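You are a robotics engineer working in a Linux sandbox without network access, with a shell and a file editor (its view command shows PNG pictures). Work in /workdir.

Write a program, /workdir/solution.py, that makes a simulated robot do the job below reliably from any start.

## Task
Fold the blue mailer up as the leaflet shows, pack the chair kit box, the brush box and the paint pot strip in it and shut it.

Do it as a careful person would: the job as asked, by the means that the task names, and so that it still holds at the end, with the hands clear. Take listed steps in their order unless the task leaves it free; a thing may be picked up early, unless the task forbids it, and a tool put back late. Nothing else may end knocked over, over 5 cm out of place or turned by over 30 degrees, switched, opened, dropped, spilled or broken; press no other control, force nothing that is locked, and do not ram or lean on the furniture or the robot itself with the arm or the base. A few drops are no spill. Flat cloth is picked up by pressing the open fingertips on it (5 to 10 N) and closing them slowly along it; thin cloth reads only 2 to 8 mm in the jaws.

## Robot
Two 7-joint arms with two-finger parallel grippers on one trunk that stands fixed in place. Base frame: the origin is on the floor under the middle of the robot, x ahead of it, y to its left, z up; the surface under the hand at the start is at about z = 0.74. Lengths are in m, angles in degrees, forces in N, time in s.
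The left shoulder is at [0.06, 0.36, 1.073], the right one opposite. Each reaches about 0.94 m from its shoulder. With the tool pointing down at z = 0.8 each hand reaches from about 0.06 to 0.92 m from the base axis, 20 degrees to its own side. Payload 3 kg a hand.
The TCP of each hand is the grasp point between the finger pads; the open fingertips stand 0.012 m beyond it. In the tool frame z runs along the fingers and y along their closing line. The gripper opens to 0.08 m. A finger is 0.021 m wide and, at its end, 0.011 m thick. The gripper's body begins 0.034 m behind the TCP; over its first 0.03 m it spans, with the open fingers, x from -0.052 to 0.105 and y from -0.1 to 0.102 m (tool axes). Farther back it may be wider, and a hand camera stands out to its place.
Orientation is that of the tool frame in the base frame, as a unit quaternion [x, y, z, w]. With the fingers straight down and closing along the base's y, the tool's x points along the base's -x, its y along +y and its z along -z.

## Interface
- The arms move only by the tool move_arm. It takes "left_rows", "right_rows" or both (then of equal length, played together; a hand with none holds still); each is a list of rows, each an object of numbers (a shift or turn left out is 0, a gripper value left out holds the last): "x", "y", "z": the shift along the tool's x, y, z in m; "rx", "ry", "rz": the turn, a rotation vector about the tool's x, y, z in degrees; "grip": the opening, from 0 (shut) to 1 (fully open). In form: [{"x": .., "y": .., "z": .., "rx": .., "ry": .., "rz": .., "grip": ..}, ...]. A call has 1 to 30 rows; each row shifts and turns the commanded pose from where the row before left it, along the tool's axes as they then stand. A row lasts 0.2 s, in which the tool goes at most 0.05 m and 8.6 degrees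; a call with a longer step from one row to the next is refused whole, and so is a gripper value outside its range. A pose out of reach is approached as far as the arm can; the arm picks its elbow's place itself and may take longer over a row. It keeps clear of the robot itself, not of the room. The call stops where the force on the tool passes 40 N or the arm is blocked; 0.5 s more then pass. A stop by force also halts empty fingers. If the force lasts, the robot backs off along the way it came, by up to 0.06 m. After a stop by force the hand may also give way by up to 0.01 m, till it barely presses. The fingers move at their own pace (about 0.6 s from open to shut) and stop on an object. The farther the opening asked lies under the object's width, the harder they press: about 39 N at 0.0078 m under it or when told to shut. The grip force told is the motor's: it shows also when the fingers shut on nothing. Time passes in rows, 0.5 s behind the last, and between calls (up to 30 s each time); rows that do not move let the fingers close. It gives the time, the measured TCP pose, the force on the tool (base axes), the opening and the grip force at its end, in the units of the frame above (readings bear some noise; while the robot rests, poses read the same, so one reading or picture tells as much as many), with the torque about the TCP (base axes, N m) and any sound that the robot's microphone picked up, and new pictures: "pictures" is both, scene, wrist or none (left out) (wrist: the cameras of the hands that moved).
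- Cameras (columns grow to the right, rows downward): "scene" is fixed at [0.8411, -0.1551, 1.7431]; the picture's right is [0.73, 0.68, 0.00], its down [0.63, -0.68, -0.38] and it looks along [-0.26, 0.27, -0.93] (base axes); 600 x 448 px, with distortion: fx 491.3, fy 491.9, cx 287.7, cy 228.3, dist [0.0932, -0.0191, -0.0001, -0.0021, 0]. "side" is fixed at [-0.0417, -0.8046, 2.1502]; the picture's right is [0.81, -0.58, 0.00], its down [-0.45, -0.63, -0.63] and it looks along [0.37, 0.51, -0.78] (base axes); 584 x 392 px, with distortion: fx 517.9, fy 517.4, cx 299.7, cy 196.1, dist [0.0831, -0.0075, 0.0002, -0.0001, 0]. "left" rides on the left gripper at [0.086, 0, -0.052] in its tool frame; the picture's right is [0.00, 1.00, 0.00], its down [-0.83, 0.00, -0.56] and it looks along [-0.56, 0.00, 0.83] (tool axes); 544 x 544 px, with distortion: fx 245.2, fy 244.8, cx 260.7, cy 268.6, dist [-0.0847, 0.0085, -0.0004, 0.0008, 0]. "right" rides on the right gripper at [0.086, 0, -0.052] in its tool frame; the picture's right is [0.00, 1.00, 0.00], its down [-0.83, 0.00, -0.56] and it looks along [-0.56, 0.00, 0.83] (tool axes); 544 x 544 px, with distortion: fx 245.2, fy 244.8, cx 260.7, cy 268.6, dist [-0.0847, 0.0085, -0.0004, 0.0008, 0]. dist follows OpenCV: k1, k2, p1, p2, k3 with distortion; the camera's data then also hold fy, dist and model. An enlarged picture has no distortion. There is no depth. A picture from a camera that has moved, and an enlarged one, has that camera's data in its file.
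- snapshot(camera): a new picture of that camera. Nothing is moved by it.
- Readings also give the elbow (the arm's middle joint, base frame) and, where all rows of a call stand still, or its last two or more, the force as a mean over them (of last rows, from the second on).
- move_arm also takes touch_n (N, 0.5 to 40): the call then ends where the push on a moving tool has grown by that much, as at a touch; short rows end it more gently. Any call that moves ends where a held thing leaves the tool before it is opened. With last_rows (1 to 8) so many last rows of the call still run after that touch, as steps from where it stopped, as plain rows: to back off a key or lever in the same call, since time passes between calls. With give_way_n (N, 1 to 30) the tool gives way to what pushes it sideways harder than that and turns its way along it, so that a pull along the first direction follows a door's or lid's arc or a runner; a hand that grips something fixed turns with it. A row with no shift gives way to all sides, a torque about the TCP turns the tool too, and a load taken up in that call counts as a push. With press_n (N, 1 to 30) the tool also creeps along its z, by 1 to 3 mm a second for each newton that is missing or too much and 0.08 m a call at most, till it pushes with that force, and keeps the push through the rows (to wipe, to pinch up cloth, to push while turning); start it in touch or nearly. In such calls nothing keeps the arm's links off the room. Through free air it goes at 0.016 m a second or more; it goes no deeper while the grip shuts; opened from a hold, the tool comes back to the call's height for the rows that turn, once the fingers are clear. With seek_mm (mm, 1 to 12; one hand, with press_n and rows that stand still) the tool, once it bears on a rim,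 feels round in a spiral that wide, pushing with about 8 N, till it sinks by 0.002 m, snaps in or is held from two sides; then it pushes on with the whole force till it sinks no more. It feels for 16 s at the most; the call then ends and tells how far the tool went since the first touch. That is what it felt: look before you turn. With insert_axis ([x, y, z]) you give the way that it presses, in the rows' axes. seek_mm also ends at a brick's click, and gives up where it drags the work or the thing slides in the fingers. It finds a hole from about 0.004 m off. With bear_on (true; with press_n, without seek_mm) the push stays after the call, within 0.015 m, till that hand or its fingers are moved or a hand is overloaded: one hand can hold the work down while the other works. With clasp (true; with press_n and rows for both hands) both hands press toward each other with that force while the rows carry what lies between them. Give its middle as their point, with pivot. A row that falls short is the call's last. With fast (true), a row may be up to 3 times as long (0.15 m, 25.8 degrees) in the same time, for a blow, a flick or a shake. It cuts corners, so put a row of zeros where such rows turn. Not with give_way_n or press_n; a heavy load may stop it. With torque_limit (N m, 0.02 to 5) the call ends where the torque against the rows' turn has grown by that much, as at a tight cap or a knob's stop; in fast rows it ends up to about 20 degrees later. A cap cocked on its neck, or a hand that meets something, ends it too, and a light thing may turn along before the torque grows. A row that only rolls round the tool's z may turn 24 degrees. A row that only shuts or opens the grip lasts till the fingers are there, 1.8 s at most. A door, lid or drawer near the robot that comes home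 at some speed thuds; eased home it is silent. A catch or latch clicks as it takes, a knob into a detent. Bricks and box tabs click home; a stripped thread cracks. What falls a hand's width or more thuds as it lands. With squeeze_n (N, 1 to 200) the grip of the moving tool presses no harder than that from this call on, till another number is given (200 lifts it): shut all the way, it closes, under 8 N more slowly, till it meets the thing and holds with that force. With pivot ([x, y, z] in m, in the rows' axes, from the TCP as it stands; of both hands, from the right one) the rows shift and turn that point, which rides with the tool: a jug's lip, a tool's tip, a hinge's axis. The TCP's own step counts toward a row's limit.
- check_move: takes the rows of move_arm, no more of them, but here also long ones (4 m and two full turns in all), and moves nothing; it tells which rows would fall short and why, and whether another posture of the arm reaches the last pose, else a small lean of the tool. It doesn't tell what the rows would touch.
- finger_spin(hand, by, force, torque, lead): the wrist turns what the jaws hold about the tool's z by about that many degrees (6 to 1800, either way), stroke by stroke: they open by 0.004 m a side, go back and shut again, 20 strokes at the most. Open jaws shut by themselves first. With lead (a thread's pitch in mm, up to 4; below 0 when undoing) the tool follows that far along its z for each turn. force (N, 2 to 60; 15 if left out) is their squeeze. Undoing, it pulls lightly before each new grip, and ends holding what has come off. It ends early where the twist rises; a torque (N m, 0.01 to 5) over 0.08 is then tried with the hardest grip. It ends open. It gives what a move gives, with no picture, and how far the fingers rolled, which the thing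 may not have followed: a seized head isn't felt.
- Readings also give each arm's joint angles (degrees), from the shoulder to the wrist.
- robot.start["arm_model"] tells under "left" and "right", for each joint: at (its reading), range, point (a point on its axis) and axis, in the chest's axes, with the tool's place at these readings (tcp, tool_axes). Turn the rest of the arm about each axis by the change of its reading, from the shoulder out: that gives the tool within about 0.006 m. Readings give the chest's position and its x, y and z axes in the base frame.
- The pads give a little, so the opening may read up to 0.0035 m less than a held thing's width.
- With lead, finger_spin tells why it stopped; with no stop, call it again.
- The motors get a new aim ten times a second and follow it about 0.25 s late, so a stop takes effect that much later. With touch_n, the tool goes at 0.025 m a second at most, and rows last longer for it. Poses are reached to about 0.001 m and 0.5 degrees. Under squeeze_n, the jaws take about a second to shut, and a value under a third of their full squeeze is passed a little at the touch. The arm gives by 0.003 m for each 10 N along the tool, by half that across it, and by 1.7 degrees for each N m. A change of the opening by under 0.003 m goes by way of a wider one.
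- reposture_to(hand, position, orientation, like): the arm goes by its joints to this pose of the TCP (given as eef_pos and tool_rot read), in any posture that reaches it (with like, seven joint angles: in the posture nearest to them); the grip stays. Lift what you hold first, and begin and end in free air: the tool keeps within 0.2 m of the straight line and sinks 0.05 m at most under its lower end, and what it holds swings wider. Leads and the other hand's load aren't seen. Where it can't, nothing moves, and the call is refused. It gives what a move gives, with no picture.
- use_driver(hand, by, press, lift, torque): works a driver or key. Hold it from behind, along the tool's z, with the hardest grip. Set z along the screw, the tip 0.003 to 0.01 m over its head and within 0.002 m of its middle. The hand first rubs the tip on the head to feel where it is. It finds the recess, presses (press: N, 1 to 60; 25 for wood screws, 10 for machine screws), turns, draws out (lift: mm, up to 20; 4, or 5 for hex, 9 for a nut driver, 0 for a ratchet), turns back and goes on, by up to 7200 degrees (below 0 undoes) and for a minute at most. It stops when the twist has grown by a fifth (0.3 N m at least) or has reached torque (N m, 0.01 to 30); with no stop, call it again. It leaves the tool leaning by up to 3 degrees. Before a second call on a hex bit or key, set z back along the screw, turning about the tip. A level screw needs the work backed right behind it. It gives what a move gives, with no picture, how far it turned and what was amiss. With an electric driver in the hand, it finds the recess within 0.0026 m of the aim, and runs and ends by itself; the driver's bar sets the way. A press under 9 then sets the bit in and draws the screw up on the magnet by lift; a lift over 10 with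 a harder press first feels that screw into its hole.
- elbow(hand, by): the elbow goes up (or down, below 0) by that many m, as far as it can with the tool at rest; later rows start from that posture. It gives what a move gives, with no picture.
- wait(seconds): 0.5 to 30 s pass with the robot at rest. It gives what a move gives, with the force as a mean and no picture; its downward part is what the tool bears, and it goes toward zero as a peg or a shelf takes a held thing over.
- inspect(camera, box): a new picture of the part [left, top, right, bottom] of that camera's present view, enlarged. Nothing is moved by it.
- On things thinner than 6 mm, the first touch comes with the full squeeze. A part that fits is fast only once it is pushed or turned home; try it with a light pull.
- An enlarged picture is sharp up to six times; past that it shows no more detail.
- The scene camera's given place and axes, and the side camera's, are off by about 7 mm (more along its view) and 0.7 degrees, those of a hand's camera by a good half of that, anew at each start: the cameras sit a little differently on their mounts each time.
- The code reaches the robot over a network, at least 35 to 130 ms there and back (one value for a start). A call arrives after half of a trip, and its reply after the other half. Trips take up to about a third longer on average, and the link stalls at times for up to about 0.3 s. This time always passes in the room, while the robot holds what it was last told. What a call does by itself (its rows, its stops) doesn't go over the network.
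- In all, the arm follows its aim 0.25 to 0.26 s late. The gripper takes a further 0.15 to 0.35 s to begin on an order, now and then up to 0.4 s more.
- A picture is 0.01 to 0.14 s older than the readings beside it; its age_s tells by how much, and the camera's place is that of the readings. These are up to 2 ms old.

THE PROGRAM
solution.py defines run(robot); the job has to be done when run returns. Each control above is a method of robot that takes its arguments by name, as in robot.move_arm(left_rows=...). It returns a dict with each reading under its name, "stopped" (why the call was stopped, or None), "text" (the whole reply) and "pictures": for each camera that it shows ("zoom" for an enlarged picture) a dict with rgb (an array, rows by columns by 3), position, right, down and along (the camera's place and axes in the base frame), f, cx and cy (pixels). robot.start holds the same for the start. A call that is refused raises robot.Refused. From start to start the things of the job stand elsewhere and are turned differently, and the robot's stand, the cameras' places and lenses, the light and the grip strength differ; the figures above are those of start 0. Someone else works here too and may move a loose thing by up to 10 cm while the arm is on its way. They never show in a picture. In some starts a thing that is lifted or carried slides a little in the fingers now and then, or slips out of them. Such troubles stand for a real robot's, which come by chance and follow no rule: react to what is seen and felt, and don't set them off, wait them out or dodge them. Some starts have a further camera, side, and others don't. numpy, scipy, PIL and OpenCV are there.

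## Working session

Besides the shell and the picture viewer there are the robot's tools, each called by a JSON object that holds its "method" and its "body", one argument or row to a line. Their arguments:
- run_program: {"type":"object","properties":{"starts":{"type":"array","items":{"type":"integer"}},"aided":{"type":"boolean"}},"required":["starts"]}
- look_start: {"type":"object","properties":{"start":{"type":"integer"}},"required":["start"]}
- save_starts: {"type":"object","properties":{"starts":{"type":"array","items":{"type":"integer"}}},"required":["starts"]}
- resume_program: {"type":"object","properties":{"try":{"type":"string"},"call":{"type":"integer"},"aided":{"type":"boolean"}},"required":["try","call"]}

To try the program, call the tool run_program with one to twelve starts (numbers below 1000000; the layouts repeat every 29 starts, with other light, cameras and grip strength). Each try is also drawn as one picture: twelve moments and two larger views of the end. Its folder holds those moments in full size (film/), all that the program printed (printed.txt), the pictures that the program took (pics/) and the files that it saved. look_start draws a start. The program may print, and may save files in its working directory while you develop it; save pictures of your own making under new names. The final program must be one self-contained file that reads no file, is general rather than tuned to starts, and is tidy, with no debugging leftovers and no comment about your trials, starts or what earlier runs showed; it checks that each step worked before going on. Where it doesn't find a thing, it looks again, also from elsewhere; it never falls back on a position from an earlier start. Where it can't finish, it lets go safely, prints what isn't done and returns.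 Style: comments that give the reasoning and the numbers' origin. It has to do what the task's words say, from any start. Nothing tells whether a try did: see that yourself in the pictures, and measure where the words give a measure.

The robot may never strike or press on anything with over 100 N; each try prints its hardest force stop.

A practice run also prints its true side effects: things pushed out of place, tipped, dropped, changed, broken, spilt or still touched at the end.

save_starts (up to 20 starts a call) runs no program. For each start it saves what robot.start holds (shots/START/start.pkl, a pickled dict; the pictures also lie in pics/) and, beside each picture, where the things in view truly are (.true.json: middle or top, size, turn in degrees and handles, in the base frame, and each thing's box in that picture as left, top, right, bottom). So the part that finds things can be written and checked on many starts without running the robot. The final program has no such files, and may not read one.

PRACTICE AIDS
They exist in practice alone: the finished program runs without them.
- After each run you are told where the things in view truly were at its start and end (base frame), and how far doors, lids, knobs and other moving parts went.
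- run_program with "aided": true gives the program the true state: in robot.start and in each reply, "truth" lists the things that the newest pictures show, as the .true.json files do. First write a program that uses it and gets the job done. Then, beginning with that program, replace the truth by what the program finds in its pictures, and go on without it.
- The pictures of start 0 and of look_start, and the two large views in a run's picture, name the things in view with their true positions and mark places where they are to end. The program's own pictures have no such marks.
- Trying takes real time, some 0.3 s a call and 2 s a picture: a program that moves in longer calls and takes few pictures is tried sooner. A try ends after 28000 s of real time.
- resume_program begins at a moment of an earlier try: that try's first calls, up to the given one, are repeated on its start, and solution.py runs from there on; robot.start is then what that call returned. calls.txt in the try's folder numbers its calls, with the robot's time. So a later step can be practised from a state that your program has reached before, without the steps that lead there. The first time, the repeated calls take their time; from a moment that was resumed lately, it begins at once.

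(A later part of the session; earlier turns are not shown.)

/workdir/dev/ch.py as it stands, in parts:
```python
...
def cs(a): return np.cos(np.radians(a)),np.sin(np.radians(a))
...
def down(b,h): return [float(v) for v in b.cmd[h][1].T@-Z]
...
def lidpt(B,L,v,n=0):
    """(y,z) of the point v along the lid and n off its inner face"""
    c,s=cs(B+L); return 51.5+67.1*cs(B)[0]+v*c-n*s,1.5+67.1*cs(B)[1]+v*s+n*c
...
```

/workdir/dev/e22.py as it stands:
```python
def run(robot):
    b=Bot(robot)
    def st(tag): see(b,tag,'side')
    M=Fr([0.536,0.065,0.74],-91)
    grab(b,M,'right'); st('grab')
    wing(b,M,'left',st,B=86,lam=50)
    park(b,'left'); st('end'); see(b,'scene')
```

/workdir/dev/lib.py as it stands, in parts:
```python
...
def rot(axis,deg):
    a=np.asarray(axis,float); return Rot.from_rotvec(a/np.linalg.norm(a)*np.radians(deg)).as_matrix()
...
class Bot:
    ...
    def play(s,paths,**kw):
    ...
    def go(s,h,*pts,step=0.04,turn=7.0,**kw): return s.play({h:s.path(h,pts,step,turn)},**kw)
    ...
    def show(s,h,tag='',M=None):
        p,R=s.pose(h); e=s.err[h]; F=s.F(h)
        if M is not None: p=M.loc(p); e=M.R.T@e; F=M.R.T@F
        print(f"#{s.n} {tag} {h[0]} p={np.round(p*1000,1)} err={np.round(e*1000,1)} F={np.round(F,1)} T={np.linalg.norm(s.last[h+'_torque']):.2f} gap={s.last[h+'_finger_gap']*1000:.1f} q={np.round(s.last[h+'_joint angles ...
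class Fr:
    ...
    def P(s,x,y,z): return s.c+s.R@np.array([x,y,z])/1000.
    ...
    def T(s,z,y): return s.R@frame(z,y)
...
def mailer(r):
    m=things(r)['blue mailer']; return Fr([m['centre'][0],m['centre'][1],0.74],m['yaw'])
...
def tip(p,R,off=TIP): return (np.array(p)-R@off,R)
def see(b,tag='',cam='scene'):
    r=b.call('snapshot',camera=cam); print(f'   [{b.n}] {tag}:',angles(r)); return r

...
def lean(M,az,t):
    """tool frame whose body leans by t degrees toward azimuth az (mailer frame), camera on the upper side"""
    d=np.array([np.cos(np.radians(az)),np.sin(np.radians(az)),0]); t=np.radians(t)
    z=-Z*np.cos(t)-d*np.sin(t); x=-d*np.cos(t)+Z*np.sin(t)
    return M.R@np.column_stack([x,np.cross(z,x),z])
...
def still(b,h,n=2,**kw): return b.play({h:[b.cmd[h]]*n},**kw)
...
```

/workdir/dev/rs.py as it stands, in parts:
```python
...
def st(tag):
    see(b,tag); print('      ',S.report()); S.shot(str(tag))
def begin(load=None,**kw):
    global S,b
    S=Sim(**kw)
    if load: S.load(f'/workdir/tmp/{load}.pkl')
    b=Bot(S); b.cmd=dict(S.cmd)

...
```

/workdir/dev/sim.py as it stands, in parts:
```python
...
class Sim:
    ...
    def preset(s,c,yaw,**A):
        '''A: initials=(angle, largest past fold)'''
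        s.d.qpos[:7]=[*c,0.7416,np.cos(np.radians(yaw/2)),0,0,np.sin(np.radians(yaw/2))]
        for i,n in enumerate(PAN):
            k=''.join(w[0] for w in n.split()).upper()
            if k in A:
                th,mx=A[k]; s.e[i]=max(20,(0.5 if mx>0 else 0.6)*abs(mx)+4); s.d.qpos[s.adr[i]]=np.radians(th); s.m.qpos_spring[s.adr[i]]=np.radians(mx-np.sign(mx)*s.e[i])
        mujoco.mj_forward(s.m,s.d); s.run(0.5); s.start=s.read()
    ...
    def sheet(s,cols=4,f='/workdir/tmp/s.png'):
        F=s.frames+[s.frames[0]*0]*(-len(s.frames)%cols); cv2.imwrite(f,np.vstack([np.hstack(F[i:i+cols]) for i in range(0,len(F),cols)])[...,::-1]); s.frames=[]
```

```bash
cd /workdir; cat dev/sim.py; cat dev/rs.py; cat dev/f dev/lg dev/mk.sh; cat tmp/p1.py; for i in 17 18 19 20 21 22; do echo "--- e$i"; cat dev/e$i.py; done
```

```text
"""Offline replica: card with crease law, two floating compliant hands, arm IK for reach."""
import mujoco, numpy as np, cv2, pickle, copy
from scipy.spatial import ConvexHull
from scipy.spatial.transform import Rotation as Rot
def rect(x0,x1,y0,y1): return [(x0,y0),(x1,y0),(x1,y1),(x0,y1)]
def mir(P,sx=1,sy=1): return [(x*sx,y*sy) for x,y in P]
EAR=[(85,54.3),(127,54.3),(132,59),(132,101),(107,114.5),(85,116)]
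WING=[(77.2,121.7),(86.7,122.5),(96.4,125.8),(105.6,131.1),(115.8,140),(125.6,150.3),(135,163),(135,191),(77.2,212.2)]
TUCK=[(72.5,218.1),(72.5,259),(69.6,270),(61.5,278),(50.5,281)]
PAN={'front wall':('base',(0,-51.5),(0,-1),170,rect(-85,85,-117,-51.5)),
     'back wall':('base',(0,51.5),(0,1),170,rect(-85,85,51.5,118.6)),
     'lid':('back wall',(0,118.6),(0,1),155,rect(-77.5,77.5,118.6,218.1)),
     'tuck':('lid',(0,218.1),(0,1),145,TUCK+mir(TUCK,-1)[::-1])}
for n,s in(('left',-1),('right',1)):
    PAN[n+' front ear']=('front wall',(85*s,-85),(s,0),62,mir(EAR,s,-1))
    PAN[n+' back ear']=('back wall',(85*s,85),(s,0),62,mir(EAR,s))
    PAN[n+' outer wall']=('base',(88.2*s,0),(s,0),103,mir(rect(88.2,155.3,-52.7,52.7),s))
    PAN[n+' wall top']=(n+' outer wall',(155.3*s,0),(s,0),97,mir(rect(155.3,162.2,-48.7,48.7),s))
    PAN[n+' inner wall']=(n+' wall top',(162.2*s,0),(s,0),97,mir([(162.2,-48.5),(226.5,-45.6),(226.5,45.6),(162.2,48.5)],s))
    PAN[n+' lid wing']=('lid',(77.2*s,167),(s,0),90,mir(WING,s))
ITEMS={'chair kit box':(112,52,16),'brush box':(125,32,16),'paint pot strip':(108,22,16)}
def V(a): return ' '.join(f'{v:.6g}' for v in np.ravel(a))
def boxv(x0,x1,y0,y1,z0,z1): return np.array([(x,y,z) for x in(x0,x1) for y in(y0,y1) for z in(z0,z1)],float)
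def cylv(r,z0,z1,n=14): return np.array([(r*np.cos(a),r*np.sin(a),z) for a in np.arange(n)*2*np.pi/n for z in(z0,z1)])
class Arm:
    def __init__(s,m):
        s.at=np.radians(m['at']); s.rng=np.radians(m['range']); s.pt=np.array(m['point'])+[0,0,1.073]; s.ax=np.array(m['axis']); s.ax/=np.linalg.norm(s.ax,axis=1)[:,None]
        s.tcp=np.array(m['tcp'])+[0,0,1.073]; s.R=Rot.from_matrix(np.array(m['tool_axes']).T).as_matrix(); s.q=s.at.copy()
    def fk(s,q):
        R=np.eye(3); t=np.zeros(3); P=[];A=[]
        for i in range(7):
            P.append(R@s.pt[i]+t); A.append(R@s.ax[i])
            Q=cv2.Rodrigues(s.ax[i]*(q[i]-s.at[i]))[0]; t=t+R@(s.pt[i]-Q@s.pt[i]); R=R@Q
        return R@s.tcp+t,R@s.R,np.array(P),np.array(A)
    def ik(s,p,R,q=None,n=12):
        q=(s.q if q is None else q).copy(); mid=s.rng.mean(1); half=(s.rng[:,1]-s.rng[:,0])/2
        for k in range(n):
            p1,R1,P,A=s.fk(q); e=np.r_[p-p1,0.3*cv2.Rodrigues(R@R1.T)[0].ravel()]
            J=np.vstack([np.cross(A,p1-P).T,0.3*A.T]); Ji=J.T@np.linalg.inv(J@J.T+1e-4*np.eye(6))
            u=(q-mid)/half; g=-0.3*u**7-0.02*np.array([q[0],0,q[2],0,q[4],0,0])
            dq=Ji@e+(k<n-3)*(np.eye(7)-np.linalg.pinv(J)@J)@g
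            q=np.clip(q+dq*min(1,0.3/np.abs(dq).max()),s.rng[:,0],s.rng[:,1])
        p1,R1,_,_=s.fk(q); return q,np.linalg.norm(p1-p)+0.2*np.linalg.norm(cv2.Rodrigues(R@R1.T)[0])
    def balls(s,q):
        p,R,P,A=s.fk(q); out=[]; A[4]*=np.sign(A[4]@(P[4]-P[3]))
        def cap(a,b,r): out.extend([(*(a+(b-a)*t),r) for t in np.linspace(0,1,4)])
        cap(P[3]-0.06*A[3],P[3]+0.06*A[3],0.06); cap(P[4]-0.31*A[4],P[4]-0.21*A[4],0.06)
        cap(P[4]-0.2*A[4]-0.05*A[5],P[4]-0.075*A[5],0.04); cap(P[5]-0.07*A[5],P[5]+0.01*A[5],0.052)
        w=p-0.207*R[:,2]; cap(w-0.045*R[:,2],w+0.08*R[:,2],0.045); cap(P[5],w,0.05)
        cap(p+R@[0,-0.075,-0.062],p+R@[0,0.075,-0.062],0.036); cap(p+R@[0.05,0,-0.075],p+R@[0.09,0,-0.06],0.025)
        return np.array(out)
class Sim:
    class Refused(Exception): pass
    def __init__(s,edge=0.452,c=(0.458,0.1),yaw=-90,start=25,mu=0.4,kc=0.145,weak=0.85,board=(0.6,-0.33,0),items=False,exc=1):
        s.meshes={}; s.shape={}; s.edge=edge; s.kc=kc; s.weak=weak; s.My={}; s.e=np.full(len(PAN),20.)
        def geom(name,v,extra=''):
            v=np.array(v,float)/1000; lo,hi=v.min(0),v.max(0); s.shape[name]=v
            if len(v)==8 and (np.isclose(v,lo)|np.isclose(v,hi)).all(): s.shape[name]=v-(lo+hi)/2; return f'<geom name="{name}" type="box" pos="{V((lo+hi)/2)}" size="{V((hi-lo)/2)}" {extra}/>'
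            s.meshes[name]=v; return f'<geom name="{name}" type="mesh" mesh="{name}" {extra}/>'
        def panel(n,org):
            if n=='base': h=(0,0); poly=rect(-88.2,88.2,-51.5,51.5); x=f'<body name="base" pos="{c[0]} {c[1]} 0.7415" euler="0 0 {yaw}"><freejoint/>'
            else:
                _,h,d,L,poly=PAN[n]; k=kc*L/170/0.35*(s.weak if 'wall top' in n else s.weak*1.05 if 'inner' in n else 1); s.My[n]=k*0.35
                x=f'<body name="{n}" pos="{V((np.r_[h,0]-np.r_[org,0])/1000)}"><joint name="{n}" axis="{d[1]} {-d[0]} 0" stiffness="{k}" damping="{k*0.01}" frictionloss="{k*0.35*0.1}" solimpfriction="0.999 0.9999 0.001" solreffriction="0.005 1" armature="2e-5" range="-120 178"/>'
            if n=='base':
                x+=geom(n,boxv(-79.3,79.3,-51.5,51.5,-1.5,1.5),'density="270"')
                for k,g in enumerate((-1,1)):
                    x+=geom(f'base{k}',boxv(*sorted((83.8*g,88.2*g)),-51.5,51.5,-1.5,1.5),'density="270"')
                    for j,e in enumerate((-1,1)): x+=geom(f'base{k}{j}',boxv(*sorted((79.3*g,83.8*g)),*sorted((11*e,51.5*e)),-1.5,1.5),'density="270"')
            else: x+=geom(n,[(a-h[0],b-h[1],z) for a,b in poly for z in(-1.5,1.5)],'density="270"')
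            if 'inner' in n: x+=geom(n.split()[0]+' tab',boxv(*sorted((64*d[0],67.8*d[0])),-9,9,-1.4,1.4),'density="270"')
            return x+''.join(panel(k,h) for k,v in PAN.items() if v[0]==n)+'</body>'
        body=panel('base',None)+geom('table',boxv(edge*1e3,edge*1e3+700,-600,700,705,740)); eq=''; act=''
        Rb=Rot.from_euler('z',board[2],degrees=True)
        body+=geom('board',Rb.apply(boxv(-75,75,-125,125,740,752))+[board[0]*1e3,board[1]*1e3,0])
        for (n,d),o in zip(ITEMS.items(),(-85,0,75)):
            body+=f'<body name="{n}" pos="{V(Rb.apply([0,o/1e3,0.76])+[board[0],board[1],0])}" euler="0 0 {board[2]}">'+'<freejoint/>'*items+geom(n,boxv(-d[0]/2,d[0]/2,-d[1]/2,d[1]/2,-8,8),'mass="0.04"')+'</body>'
        st=pickle.load(open(f'/workdir/shots/{start}/start.pkl','rb')); s.arm={h:Arm(st['arm_model'][h]) for h in('left','right')}; s.cmd={}
        for h in('left','right'):
            p=np.array(st[h+'_eef_pos']); H=h[0].upper(); s.cmd[h]=(p,np.diag([-1.,1,-1]))
            body+=f'<body name="m{h}" mocap="true" pos="{V(p)}" quat="0 0 1 0"/><body name="w{h}" pos="{V(p)}" quat="0 0 1 0" gravcomp="1"><freejoint/><inertial pos="0 0 0" mass="20" diaginertia=".3 .3 .3"/><body name="{h}" gravcomp="1"><inertial pos="0 0 0" mass=".3" diaginertia=".002 .002 .002"/>'
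            for i,a in enumerate(np.eye(3)): body+=f'<joint name="{h}s{i}" type="slide" axis="{V(a)}" stiffness="{(6667,6667,3333)[i]}" damping="100"/>'
            for i,a in enumerate(np.eye(3)): body+=f'<joint name="{h}r{i}" axis="{V(a)}" stiffness="33.7" damping=".6"/>'
            body+=geom(H+'body',boxv(-31,31,-100,100,-100,-35))+geom(H+'cyl',cylv(51,-160,-43))+geom(H+'cam',boxv(81,102,-12,12,-72,-49))
            for g in(1,-1):
                f=H+('+' if g>0 else '-')
                body+=f'<body name="{f}" gravcomp="1"><inertial pos="0 0 0" mass=".1" diaginertia="1e-4 1e-4 1e-4"/><joint name="{f}" type="slide" axis="0 {g} 0" range="0 .04" damping="30" armature="1" solreflimit=".005 1" solimplimit=".99 .999 .001"/>'
                body+=geom(f+'tip',boxv(-10.5,10.5,0,11*g,-7,12),'condim="4"')+geom(f+'shank',np.r_[boxv(-10.5,10.5,1*g,13*g,-7,-7),boxv(-10.5,10.5,6*g,26*g,-34,-34)])+'</body>'
            body+='</body></body>'
            eq+=f'<weld body1="w{h}" body2="m{h}" solref=".01 1" solimp=".999 .9999 .001"/><joint joint1="{H}+" joint2="{H}-" solref=".005 1" solimp=".999 .9999 .001"/>'
            act+=f'<position name="{h}" joint="{H}+" kp="20000" forcerange="-78 78"/>'
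        for n,g in(('left',-1),('right',1)): eq+=f'<connect name="{n}" site1="tab{n}" site2="slot{n}" active="false" solref=".01 1"/>'
        for n,g in(('left',-1),('right',1)):
            body=body.replace(f'<geom name="{n} inner wall"',f'<site name="tab{n}" pos="{g*0.0668} 0 0"/><geom name="{n} inner wall"').replace('<geom name="base"',f'<site name="slot{n}" pos="{g*0.0813} 0 0.0003"/><geom name="base"')
        ex=''.join(f'<exclude body1="{a}" body2="{n} {e} ear"/>' for n in('left','right') for e in('front','back') for a in('base',n+' outer wall')[:exc])+''.join(f'<exclude body1="{H}+" body2="{H}-"/>' for H in'LR')
        xml=f'''<mujoco><option timestep=".0025" integrator="implicitfast" cone="elliptic" impratio="20" tolerance="1e-6" jacobian="sparse"/><default><geom friction="{mu} .002 0" solref=".005 1" solimp=".98 .999 .0005"/></default>
        <asset>{''.join(f'<mesh name="{n}" vertex="{V(v)}"/>' for n,v in s.meshes.items())}</asset><worldbody>{body}</worldbody><contact>{ex}</contact><equality>{eq}</equality><actuator>{act}</actuator></mujoco>'''
        s.m=mujoco.MjModel.from_xml_string(xml); s.d=mujoco.MjData(s.m); m,d=s.m,s.d
        s.adr=np.array([m.joint(n).qposadr[0] for n in PAN]); s.jid=np.array([m.joint(n).id for n in PAN]); s.M=np.array([s.My[n] for n in PAN]); s.gn=[m.geom(i).name for i in range(m.ngeom)]
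        for H in'LR':
            for g in'+-': d.joint(H+g).qpos=0.04
        d.ctrl[:]=0.04; s.grip={h:1. for h in s.cmd}; s.bear={}; s.sq={h:26 for h in s.cmd}; s.frames=[]; s.touch={}; s.notes={}; s.sound=[]; s.rec=None; s.pk=0
        s.faces={}
        for i,n in enumerate(s.gn):
            v=m.mesh_vert[m.mesh_vertadr[m.geom_dataid[i]]:][:m.mesh_vertnum[m.geom_dataid[i]]].astype(float) if n in s.meshes else s.shape[n]; hl=ConvexHull(v); F={}
            for t,e in zip(hl.simplices,hl.equations): F.setdefault(tuple(np.round(e[:3],2)+0.),set()).update(t)
            s.faces[n]=[]
            for e,t in F.items():
                P=v[list(t)]; u=P[0]-P.mean(0); w=np.cross(e,u); s.faces[n].append((np.array(e),P[np.argsort(np.arctan2((P-P.mean(0))@w,(P-P.mean(0))@u))]))
        s.run(0.2); s.start=s.read()
    def save(s,f): pickle.dump(dict(d=copy.copy(s.d),sp=s.m.qpos_spring.copy(),o={k:getattr(s,k) for k in('cmd','grip','bear','sq','arm','e')}),open(f,'wb'))
    def load(s,f):
        k=pickle.load(open(f,'rb')); s.d=k['d']; s.m.qpos_spring[:]=k['sp']; s.__dict__.update(k['o']); mujoco.mj_forward(s.m,s.d); s.start=s.read()
    def preset(s,c,yaw,**A):
        '''A: initials=(angle, largest past fold)'''
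        s.d.qpos[:7]=[*c,0.7416,np.cos(np.radians(yaw/2)),0,0,np.sin(np.radians(yaw/2))]
        for i,n in enumerate(PAN):
            k=''.join(w[0] for w in n.split()).upper()
            if k in A:
                th,mx=A[k]; s.e[i]=max(20,(0.5 if mx>0 else 0.6)*abs(mx)+4); s.d.qpos[s.adr[i]]=np.radians(th); s.m.qpos_spring[s.adr[i]]=np.radians(mx-np.sign(mx)*s.e[i])
        mujoco.mj_forward(s.m,s.d); s.run(0.5); s.start=s.read()
    def pose(s,n): b=s.d.body(n); return b.xpos.copy(),b.xmat.reshape(3,3).copy()
    def force(s,h):
        a=s.m.joint(h+'s0').qposadr[0]; q=s.d.qpos[a:a+6]; R=s.pose(h)[1]; return R@(q[:3]*(6667,6667,3333)),R@q[3:]*33.7
    def tick(s,tgt):
        m,d=s.m,s.d
        for i,h in enumerate(('left','right')):
            p,R=tgt[h]; d.mocap_pos[i]=p; mujoco.mju_mat2Quat(d.mocap_quat[i],np.ascontiguousarray(R).ravel())
            now=d.joint(h[0].upper()+'+').qpos[0]; want=max(s.grip[h]*0.04 if s.grip[h]>0.01 else -1,now-s.sq[h]/1e4)
            d.ctrl[i]+=np.clip(want-d.ctrl[i],-0.00067,0.00067)
        th=np.degrees(d.qpos[s.adr]); r=np.degrees(m.qpos_spring[s.adr])
        s.e=np.maximum(s.e,np.where(th>0,0.5,0.6)*abs(th)+4); m.qpos_spring[s.adr]=np.radians(np.clip(r,th-s.e,th+s.e)); m.jnt_stiffness[s.jid]=s.M/np.radians(s.e)
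        mujoco.mj_step(m,d,nstep=4)
    def watch(s):
        f=np.zeros(6); o={}
        for i in range(s.d.ncon):
            c=s.d.contact[i]; a,b=sorted((s.gn[c.geom1],s.gn[c.geom2]))
            if b in('table','board') and a[0] not in'LR' or a in('table','board'): continue
            mujoco.mj_contactForce(s.m,s.d,i,f); o[a,b]=o.get((a,b),0)+f[0]
        for k,v in o.items():
            if v>0.3: s.touch[k]=max(s.touch.get(k,0),v)
    def run(s,T,to=None,press=None):
        a=dict(s.cmd); to=to or {}; n=int(round(T/0.01)); off={h:np.zeros(3) for h in a}
        w={h:cv2.Rodrigues(a[h][1].T@to[h][1])[0].ravel() for h in to}; pr={**s.bear,**(press or {})}
        for k in range(1,n+1):
            for h,(N,ax) in pr.items():
                u=s.cmd[h][1]@ax; f=-s.force(h)[0]@u; off[h]=off[h]+u*0.01*(max(0.016,0.002*N) if f<0.3 else np.clip(0.0015*(N-f),-0.03,0.03))
            for h in a: s.cmd[h]=(a[h][0]+off[h]+(to[h][0]-a[h][0])*k/n,a[h][1]@cv2.Rodrigues(w[h]*k/n)[0]) if h in to else (a[h][0]+off[h],a[h][1])
            s.tick(s.cmd)
            if k%5==0: s.watch()
            for h in to:
                F=s.force(h)[0]; s.pk=max(s.pk,np.linalg.norm(F))
                if np.linalg.norm(F)>40: return 'the force passed its limit '+h
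                if s.tn and np.linalg.norm(F-s.F0[h])>s.tn: return 'touch'
    def reach(s):
        for h,A in s.arm.items():
            A.q,e=A.ik(*s.cmd[h],n=6); mg=np.degrees(np.minimum(A.q-A.rng[:,0],A.rng[:,1]-A.q))
            if e>0.003: s.notes['REACH '+h]=max(s.notes.get('REACH '+h,0),round(e*1000))
            if mg.min()<6: s.notes[f'lim {h} j{mg.argmin()+1}']=round(np.degrees(A.q[mg.argmin()]))
        a,b=[A.balls(A.q) for A in s.arm.values()]
        g=(np.linalg.norm(a[:,None,:3]-b[None,:,:3],axis=2)-a[:,None,3]-b[None,:,3]).min()
        if g<0.07: s.notes['armgap']=min(s.notes.get('armgap',99),round(g*1000))
        for h,k in(('left',a),('right',b)):
            z=(k[:,2]-k[:,3]-0.74)[(k[:,0]+k[:,3]>s.edge)|(k[:,0]-k[:,3]<0.2)]
            if len(z) and z.min()<0.04: s.notes['low '+h]=min(s.notes.get('low '+h,99),round(z.min()*1000))
    def move_arm(s,left_rows=None,right_rows=None,touch_n=None,press_n=None,bear_on=False,insert_axis=(0,0,1),squeeze_n=None,pictures=None,fast=False):
        rows={h:r for h,r in(('left',left_rows),('right',right_rows)) if r}; stop=None; s.tn=touch_n; s.F0={h:s.force(h)[0] for h in rows}; s.sound=[]
        for h in rows:
            s.bear.pop(h,None)
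            if squeeze_n: s.sq[h]=min(26,squeeze_n)
        pr={h:(press_n,np.array(insert_axis,float)) for h in rows} if press_n else None
        for i in range(len(list(rows.values())[0])):
            to={}; T=0.2
            for h,rs in rows.items():
                r=rs[i]; p,R=s.cmd[h]; dv=np.array([r.get(k,0) for k in'xyz']); w=np.array([r.get('r'+k,0) for k in'xyz'])
                assert np.linalg.norm(dv)<0.0501*(1+2*fast) and np.linalg.norm(w)<8.61*(1+2*fast),'row too long'
                to[h]=(p+R@dv,R@cv2.Rodrigues(np.radians(w))[0])
                if touch_n: T=max(T,np.linalg.norm(dv)/0.025)
                if 'grip' in r:
                    if not dv.any() or np.abs(np.r_[dv,w]).max()<1e-9: T=max(T,abs(r['grip']-s.grip[h])*0.7)
                    s.grip[h]=r['grip']
            stop=s.run(T,to,pr); s.reach()
            if s.rec and i%s.rec==s.rec-1: s.shot()
            if stop: break
        s.tn=None; s.run(0.3,None,pr)
        if bear_on: s.bear.update(pr)
        return s.read(stop)
    tn=None
    def snapshot(s,camera=None): return s.read()
    def wait(s,seconds): s.run(min(seconds,1)); return s.read()
    def read(s,stop=None):
        r=dict(stopped=stop,text='\n'.join('sound: '+k for k in s.sound),time=s.d.time)
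        for h in s.cmd:
            p,R=s.pose(h); F,T=s.force(h)
            r.update({h+'_eef_pos':p,h+'_tool_rot':Rot.from_matrix(R).as_quat(),h+'_contact_force':F,h+'_torque':T,h+'_finger_gap':2*s.d.joint(h[0].upper()+'+').qpos[0],h+'_joint angles':np.degrees(s.arm[h].q)})
        def thing(n,k):
            p,R=s.pose(k); return dict(name=n,centre=np.round(p,4).tolist(),yaw=round(np.degrees(np.arctan2(R[1,0],R[0,0])),1),tilt=round(np.degrees(np.arccos(min(1,R[2,2])))))
        r['truth']=[thing('blue mailer','base')]+[thing(n,n) for n in ITEMS]+[dict(name='blue mailer '+n,now=np.degrees(s.d.qpos[a])) for n,a in zip(PAN,s.adr)]
        return r
    def report(s):
        o={}
        for (a,b),v in s.touch.items():
            k=a.replace('+tip','t').replace('-tip','t').replace('+shank','s').replace('-shank','s')+'/'+(''.join(w[0] for w in b.split()).upper() if ' ' in b else b)
            if ' ' in a: k=''.join(w[0] for w in a.split()).upper()+k[len(a):]
            o[k]=max(o.get(k,0),v)
        t=' '.join(f'{k}:{v:.0f}' for k,v in sorted(o.items()))+f' peak {s.pk:.0f} '+(str(s.notes) if s.notes else ''); s.touch={}; s.notes={}; s.pk=0; return t
    views=((-150,30),); size=(400,300); scale=900; at=None
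    def shot(s,tag=''):
        for az,el in s.views: s.frames.append(s.draw(az,el,tag))
    def draw(s,az,el,tag=''):
        W,H=s.size; az,el=np.radians([az,el]); n=np.array([np.cos(az)*np.cos(el),np.sin(az)*np.cos(el),np.sin(el)]); r=np.array([-np.sin(az),np.cos(az),0]); C=np.array([r,np.cross(r,n),n])
        c=s.pose('base')[0]+[0,0,0.05] if s.at is None else np.array(s.at); im=np.full((H,W,3),245,np.uint8); zb=np.full((H,W),-1e9); yy,xx=np.mgrid[:H,:W]; wire=[]
        for i,g in enumerate(s.gn):
            R=s.d.geom_xmat[i].reshape(3,3); col=np.array((200,200,200) if g in('table','board') else (230,90,60) if g[0]=='L' else (60,170,60) if g[0]=='R' else (220,180,90) if g in ITEMS else (90,140,230))
            for e,P in s.faces[g]:
                N=C@R@e
                if N[2]<1e-3: continue
                Q=(P@R.T+s.d.geom_xpos[i]-c)@C.T*s.scale+[W/2,H/2,0]; pts=np.round(Q[:,:2]*16).astype(np.int32)
                if g[1:] in('body','cyl','cam'):
                    if g[1:]!='cyl' or len(P)>4 or i%1==0 and abs(N[2])<0.3: wire.append((pts,col))
                    continue
                k=np.zeros((H,W),np.uint8); cv2.fillConvexPoly(k,pts,1,8,4); cv2.polylines(k,[pts],True,2,1,8,4)
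                z=np.minimum(Q[0,2]-((xx-Q[0,0])*N[0]+(yy-Q[0,1])*N[1])/N[2],Q[:,2].max()); ok=(k>0)&(z>zb)
                zb[ok]=z[ok]; im[ok]=col*(0.6+0.4*abs(N@[0.3,-0.7,0.65])); im[ok&(k==2)]=col*0.35
        for pts,col in wire: cv2.polylines(im,[pts],True,col.tolist(),1,cv2.LINE_AA,4)
        cv2.putText(im,tag,(3,13),0,0.45,(0,0,0),1); cv2.rectangle(im,(0,0),(W-1,H-1),(0,0,0)); return im
    def sheet(s,cols=4,f='/workdir/tmp/s.png'):
        F=s.frames+[s.frames[0]*0]*(-len(s.frames)%cols); cv2.imwrite(f,np.vstack([np.hstack(F[i:i+cols]) for i in range(0,len(F),cols)])[...,::-1]); s.frames=[]
import sys,time,builtins; sys.path.insert(0,'/workdir/dev')
from sim import *
import re
exec(open('/workdir/dev/lib.py').read()); exec(open('/workdir/dev/ch.py').read())
def print(*a): builtins.print(re.sub(r' [A-Z]+=-?[012]\b','',' '.join(map(str,a))))
def st(tag):
    see(b,tag); print('      ',S.report()); S.shot(str(tag))
def begin(load=None,**kw):
    global S,b
    S=Sim(**kw)
    if load: S.load(f'/workdir/tmp/{load}.pkl')
    b=Bot(S); b.cmd=dict(S.cmd)

def arm(h): return Arm(pickle.load(open('/workdir/shots/25/start.pkl','rb'))['arm_model'][h])
def scan(h,poses,seeds=10,seed=0):
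    """best worst-case joint margin along a pose sequence"""
    A=arm(h); rng=np.random.default_rng(seed); best=(-999,None,None)
    for k in range(seeds):
        q=np.radians([20,20,10,120,rng.uniform(-130,130),60,rng.uniform(-180,100)]); q,e=A.ik(*poses[0],q=q,n=40)
        if e>0.002 or abs(q[2])>2: continue
        worst=999; Q=[]; low=9
        for p in poses:
            q,e=A.ik(*p,q=q,n=14); Q.append(np.round(np.degrees(q)).astype(int)); k=A.balls(q); low=min(low,(k[:,2]-k[:,3]).min()-0.74)
            worst=min(worst,-e*1000 if e>0.002 else np.degrees(np.minimum(q-A.rng[:,0],A.rng[:,1]-q)).min())
        if worst>best[0]: best=(round(worst),Q,round(low*1000))
    return best
try: exec(sys.stdin.read())
except RuntimeError as e: st('FAIL'); S.sheet(3)
#!/bin/bash
sed -E 's/ (L|R)(BE|FE|IW|OW|WT)=(89|90|91)//g; s/ [LR][BF]E\/[LR](IW|OW|WT):[0-9]//g; s/ base[01]*\/[LR]T:[0-9]//g' | awk '/^   \[/{if(p)print p; p=$0; next} /^      /{sub(/^ +/," ");print p $0; p=""; next} {if(p)print p; p=""; print} END{if(p)print p}'
#!/bin/bash
d=$(ls -d /workdir/runs/* | tail -${1:-1} | head -1); echo $d; sed -E 's/ [A-Z]+=-?[01]( |$)/ /g; s/ [A-Z]+=-?[01]( |$)/ /g' $d/log.txt | cut -c1-${2:-200}
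#!/bin/bash
cat /workdir/dev/lib.py "$@" > /workdir/solution.py
def locked(c=(0.55,0.07),**k):
    global b
    begin(c=c,items=True,**k)
    A={k:(89.5,172) for k in('LFE','LBE','RFE','RBE')}
    A.update({s+k:(89.7,95) for s in'LR' for k in('OW','WT','IW')})
    S.preset(c,-90,FW=(85,146),BW=(85,140),L=(-45,-105),T=(56,105),**A); b=Bot(S); b.cmd=dict(S.cmd)
    S.views=((-120,25),)
--- e17
def run(robot):
    b=Bot(robot); E=0.452
    def st(tag): see(b,tag,'side')
    GR['right'].update(r=59.8,ob=30); M=Fr([0.538,0.069,0.74],-90); h='left'; o='right'
    w3(b,M,st)
def w3(b,M,st):
    h='left'; o='right'
    def at(x,z,t,g): return face(M,h,x,-3,z,work(M,h,t),-g/2)+(g/80,)
    st('start'); b.show(h,'',M)
    b.go(h,at(90,38,5,34),step=0.003,turn=2); st('loose')
    b.play({o:[hold(M,o,a,hz=0.5) for a in np.linspace(86,70,5)]}); b.setgrip(o,0.5); st('released')
    p,R=b.cmd[o]; b.go(o,(p-0.07*R[:,2],R))
    a=lift_lid(b,M,o,st)
    b.go(h,at(90,32,2,20),step=0.003,turn=2); st('a')
    b.go(h,at(91,30,0,14),step=0.003,turn=2); b.show(h,'',M); st('b')
    b.setgrip(h,0); st('clamped')
    b.go(o,a(85),a(85,190)); st('left')
    p,R=hold(M,o,90,hy=-61,hz=0.5)
    b.go(o,(M.P(230,-30,170),DOWN,1),(p-0.08*R[:,2],R),(p,R),step=0.03); st('over front')
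    b.play({o:[(q[0],q[1],1-k/9) for k,q in enumerate(b.line(b.cmd[o],hold(M,o,90,hz=0.5),n=10))]}); b.show(o,'',M); st('front up')
    b.setgrip(h,0.16); st('relaxed')
    for N in (5,12,20):
        still(b,h,8,press_n=N); b.show(h,'',M); st(N)
    b.setgrip(h,0.35); b.go(h,at(99,110,0,28)); st('rolled')
    b.setgrip(o,0.5); st('released')
--- e18
def run(robot):
    b=Bot(robot); E=0.452
    def st(tag): see(b,tag,'side')
    GR['right'].update(r=59.8,ob=0); M=Fr([0.540,0.069,0.74],-90); h='left'; o='right'
    overfold_front(b,M,st,(8,14,20))
    ear(b,M,h,1,st,lam=25); ear(b,M,h,-1,st)
    raise_side(b,M,h,st)
--- e19
def run(robot):
    b=Bot(robot); E=0.452
    def st(tag): see(b,tag,'side')
    GR['right'].update(r=57,ob=30); M=Fr([0.541,0.068,0.74],-90); h='left'; o='right'
    b.setgrip(o,0.4); p,R=b.cmd[o]; b.go(o,(p-0.07*R[:,2],R)); st('released')
    take_tuck(b,M,o,st,57,-40)
    roll(b,M,h,st)
    b.setgrip(h,0); st('squeezed')
    b.setgrip(h,0.35); b.go(h,straddle(M,h,99,110,0,28)); st('rolled')
    b.setgrip(o,0.8); st('let go'); see(b,'scene')
--- e20
def run(robot):
    b=Bot(robot); E=0.452
    def st(tag): see(b,tag,'side')
    M=Fr([0.531,0.066,0.74],-90); h='left'; o='right'
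    for g in (28,22,17,13,9):
        p,R=b.cmd[h]; x=-(89.7-g/2+1); q=M.loc(p); q[0]=x/1000; p=M.P(*q*1000)
        b.play({h:[(p,R,g/80)]*4},press_n=15); b.show(h,'',M); st(g)
    b.play({h:[b.cmd[h]]*6},press_n=25); b.show(h,'',M); st('25N')
    b.call('inspect',camera='left',box=[130,200,400,470])
    b.setgrip(h,0); b.show(h,'',M); st('squeezed')
    b.setgrip(h,0.35); b.go(h,straddle(M,h,99,110,0,28)); st('rolled')
    b.call('snapshot',camera='left')
    b.go(o,tuckpose(M,o,70,-30,20),step=0.02); st('back')
    b.setgrip(o,0.8); st('let go'); see(b,'scene')
--- e21
def run(robot):
    b=Bot(robot); E=0.452
    def st(tag): see(b,tag,'side')
    M=Fr([0.534,0.064,0.74],-90); h='left'; o='right'
    def look():
        q=cam_pose(M.P(35,-12,165),M.P(-80,0,5),M.R@-Y); print(M.loc(q[0]),M.R.T@q[1])
        b.go(o,(q[0]+0.05*Z,q[1]),q)
        b.call('inspect',camera='right',box=[215,223,306,314]); st('look')
        b.go(o,(q[0]+0.05*Z,q[1]),(M.P(230,-30,200),DOWN))
    p,R=b.cmd[o]; b.go(o,(p-0.09*R[:,2],R),(M.P(230,-30,200),DOWN))
    b.go(h,(M.P(-260,-30,250),DOWN))
    look()
    R=work(M,h,0)
    b.go(h,tip(M.P(-85,0,120),R)+(0,),tip(M.P(-85,0,78),R))
    for N in (4,8,15,25,30):
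        still(b,h,8,press_n=N); b.show(h,'',M); st(N)
    b.go(h,tip(M.P(-85,0,120),R),(M.P(-260,-30,250),DOWN)); st('off')
    look()
--- e22
def run(robot):
    b=Bot(robot)
    def st(tag): see(b,tag,'side')
    M=Fr([0.536,0.065,0.74],-91)
    grab(b,M,'right'); st('grab')
    wing(b,M,'left',st,B=86,lam=50)
    park(b,'left'); st('end'); see(b,'scene')
```

View /workdir/start0/pics/000_scene.png

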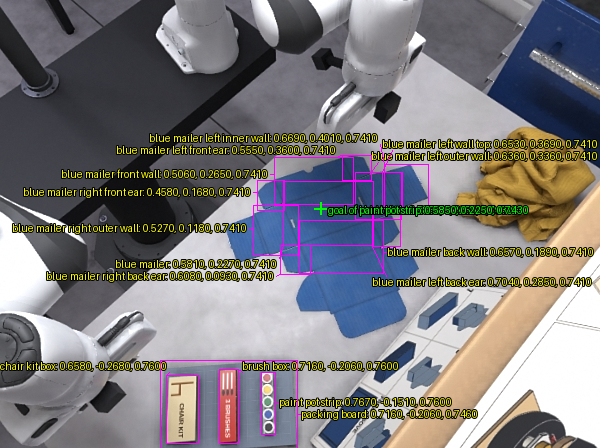

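```bash
cd /workdir; cat >> dev/ch.py <<'E'
def shut(b,M,h,st,B=86,lam=28,x=50,dy=0,dz=0,G=62,TT=110):
    def pose(P,psi,g,x=x,t=90): return tip(M.P(SIDE[h]*x,P[0]+dy,P[1]+dz),M.R@rot(X,psi-180)@M.R.T@lean(M,90-90*SIDE[h],t))+(g/80,)
    def under(l,psi,n=-15,**k): return pose(lidpt(B,l-B,76,n),psi,0,**k)
    def jaws(e,w,psi,g=G): c,s=cs(psi); return pose(np.add(lidpt(89,91-e,99.5-w,-1.5),(g/2*c+10.5*s,g/2*s-10.5*c)),psi,g)
    def ridge(e,T,u):
        k=1.5*np.tan(np.radians(T/2)); c,s=cs(T); d=np.degrees(np.arcsin((u+k)*s/G))
        return jaws(e,G*cs(d)[0]-(u+k)*c-k,180-e+d)
    b.go(h,under(lam+40,180,x=180),under(lam,180,-36,x=130),under(lam,180,-36),step=0.03); st('under')
    b.go(h,*[under(lam+(105-lam)*u,175-55*u) for u in np.linspace(0,1,8)],step=0.012); st('upright')
    K=np.array([(72,40,50),(62,62,50),(54,82,49),(46,100,47),(38,TT,45),(32,TT,42),(26,TT-2,33),(21,TT-4,24)],float)
    b.play({h:[jaws(75,20,122,g) for g in np.linspace(0,G,6)]})
    for k in range(len(K)-1):
        b.go(h,*[ridge(*(K[k]+(K[k+1]-K[k])*u)) for u in np.linspace(0.2,1,5)])
        st(f'e={K[k+1,0]}')
    b.go(h,jaws(21,40,182),step=0.005)
    b.play({h:[jaws(21-20*u,40-10*u,182) for u in np.linspace(0.1,1,10)]}); st('low')
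    still(b,h,6,press_n=6,insert_axis=down(b,h)); b.show(h,'',M); st('pressed')
    p,R=b.cmd[h]; b.go(h,(p+0.05*Z,R)); st('shut')
E
python3 dev/rs.py <<'E' | dev/f
for mx in (100,110,120):
    begin(c=(0.55,0.07))
    A={k:(89.5,172) for k in('LFE','LBE','RFE','RBE','LLW','RLW')}
    A.update({s+k:(89.7,95) for s in'LR' for k in('OW','WT','IW')})
    S.preset((0.55,0.07),-90,FW=(88,146),BW=(90,140),L=(90,-105),T=(91,mx),**A); S.run(2); b=Bot(S); st(mx)
begin('t3',c=(0.55,0.07),items=True); S.views=((-90,5),); S.frames=[]
M=mailer(see(b)); shut(b,M,'right',st); S.sheet(4)
E
```

```text
   [1] 100: BW=90 FW=85 LLW=89 L=89 RLW=89 T=90 | [0.5498, 0.07, 0.7415] yaw -90.0 tilt 0 FW/tuck:2 peak 0 
   [1] 110: BW=90 FW=86 LLW=89 L=89 RLW=89 T=90 | [0.5498, 0.07, 0.7415] yaw -90.0 tilt 0 FW/tuck:1 peak 0 
   [1] 120: BW=90 FW=87 LLW=89 L=89 RLW=89 T=90 | [0.5499, 0.07, 0.7415] yaw -90.0 tilt 0 FW/tuck:1 peak 0 
   [1] : BW=81 FW=89 LIW=87 LLW=95 LWT=92 L=-53 RLW=93 T=50 | [0.5506, 0.0705, 0.7416] yaw -90.3 tilt 0
   [3] under: BW=81 FW=89 LIW=86 LLW=94 LWT=93 L=-53 RLW=93 T=50 | [0.5503, 0.0707, 0.7416] yaw -90.3 tilt 0 1 Lt/LWT:11 peak 2 {'low right': 22}
   [5] upright: BW=82 FW=89 LIW=84 LLW=94 LWT=96 L=25 RLW=93 T=50 | [0.5492, 0.07, 0.7424] yaw -91.1 tilt 1 8 Lt/LWT:12 Rs/lid:3 peak 2 {'low right': 32}
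   [8] e=62.0: BW=91 FW=89 LIW=81 LLW=94 LWT=98 L=23 RLW=93 T=70 | [0.5479, 0.0694, 0.7422] yaw -92.0 tilt 0 BW/LWT:1 BW/RWT:17 Lt/LWT:14 Rs/lid:3 Rt/lid:3 Rt/tuck:1 peak 2 
   [10] e=54.0: BW=91 FW=89 LIW=81 LLW=94 LWT=98 L=32 RLW=93 T=90 | [0.548, 0.0695, 0.7418] yaw -91.9 tilt 0 BW/LWT:1 BW/RWT:1 Lt/LWT:14 Rt/tuck:2 peak 2 
   [12] e=46.0: BW=91 FW=89 LIW=81 LLW=94 LWT=98 L=39 RLW=93 T=107 | [0.5486, 0.0698, 0.7415] yaw -91.5 tilt 0 Lt/LWT:14 Rt/tuck:4 peak 3 
   [14] e=38.0: BW=91 FW=89 LIW=82 LLW=94 LWT=98 L=45 RLW=93 T=117 | [0.549, 0.07, 0.7415] yaw -91.3 tilt 0 BW/LWT:1 BW/RWT:1 Lt/LWT:13 Rt/lid:4 Rt/tuck:3 peak 4 
   [16] e=32.0: BW=91 FW=88 LIW=82 LLW=94 LWT=98 L=51 RLW=93 T=117 | [0.5491, 0.07, 0.7415] yaw -91.4 tilt 0 BW/LWT:1 BW/RWT:1 Lt/LWT:13 Rt/lid:6 Rt/tuck:3 peak 6 
   [18] e=26.0: BW=91 FW=88 LIW=82 LLW=94 LWT=98 L=57 RLW=93 T=116 | [0.5492, 0.07, 0.7415] yaw -91.3 tilt 0 BW/LWT:0 BW/RWT:0 Lt/LWT:13 Rt/lid:7 Rt/tuck:3 peak 7 
   [20] e=21.0: BW=91 FW=88 LIW=82 LLW=94 LWT=98 L=63 RLW=93 T=114 | [0.5494, 0.0701, 0.7415] yaw -91.2 tilt 0 BW/LWT:0 BW/RWT:0 Lt/LWT:13 Rt/lid:9 Rt/tuck:3 peak 8 
   [23] low: BW=91 FW=84 LIW=82 LLW=94 LWT=98 L=88 RLW=92 T=91 | [0.5458, 0.0692, 0.7415] yaw -93.7 tilt 0 BW/LWT:3 BW/RWT:7 FW/tuck:2 Lt/LWT:16 Rt/lid:8 Rt/tuck:4 peak 8 {'low right': 30}
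#24  r p=[ 61.7 -47.9  78.9] err=[-0.  -0.1 -1.8] F=[-0.1  0.1  6. ].23 gap=62.0 q=[-18, 53, 40, 122, 92, 58, 7]
   [25] pressed: BW=91 FW=84 LIW=82 LLW=94 LWT=98 L=89 RIW=88 RLW=92 T=90 | [0.5458, 0.0692, 0.7415] yaw -93.7 tilt 0 BW/LWT:1 BW/RWT:1 FW/tuck:1 Lt/LWT:16 Rs/RWT:4 Rt/lid:2 peak 6 {'low right': 28}
   [27] shut: BW=91 FW=84 LIW=82 LLW=94 LWT=98 L=89 RIW=88 RLW=92 T=90 | [0.5458, 0.0692, 0.7421] yaw -93.7 tilt 0 FW/tuck:1 Lt/LWT:16 peak 4 
```

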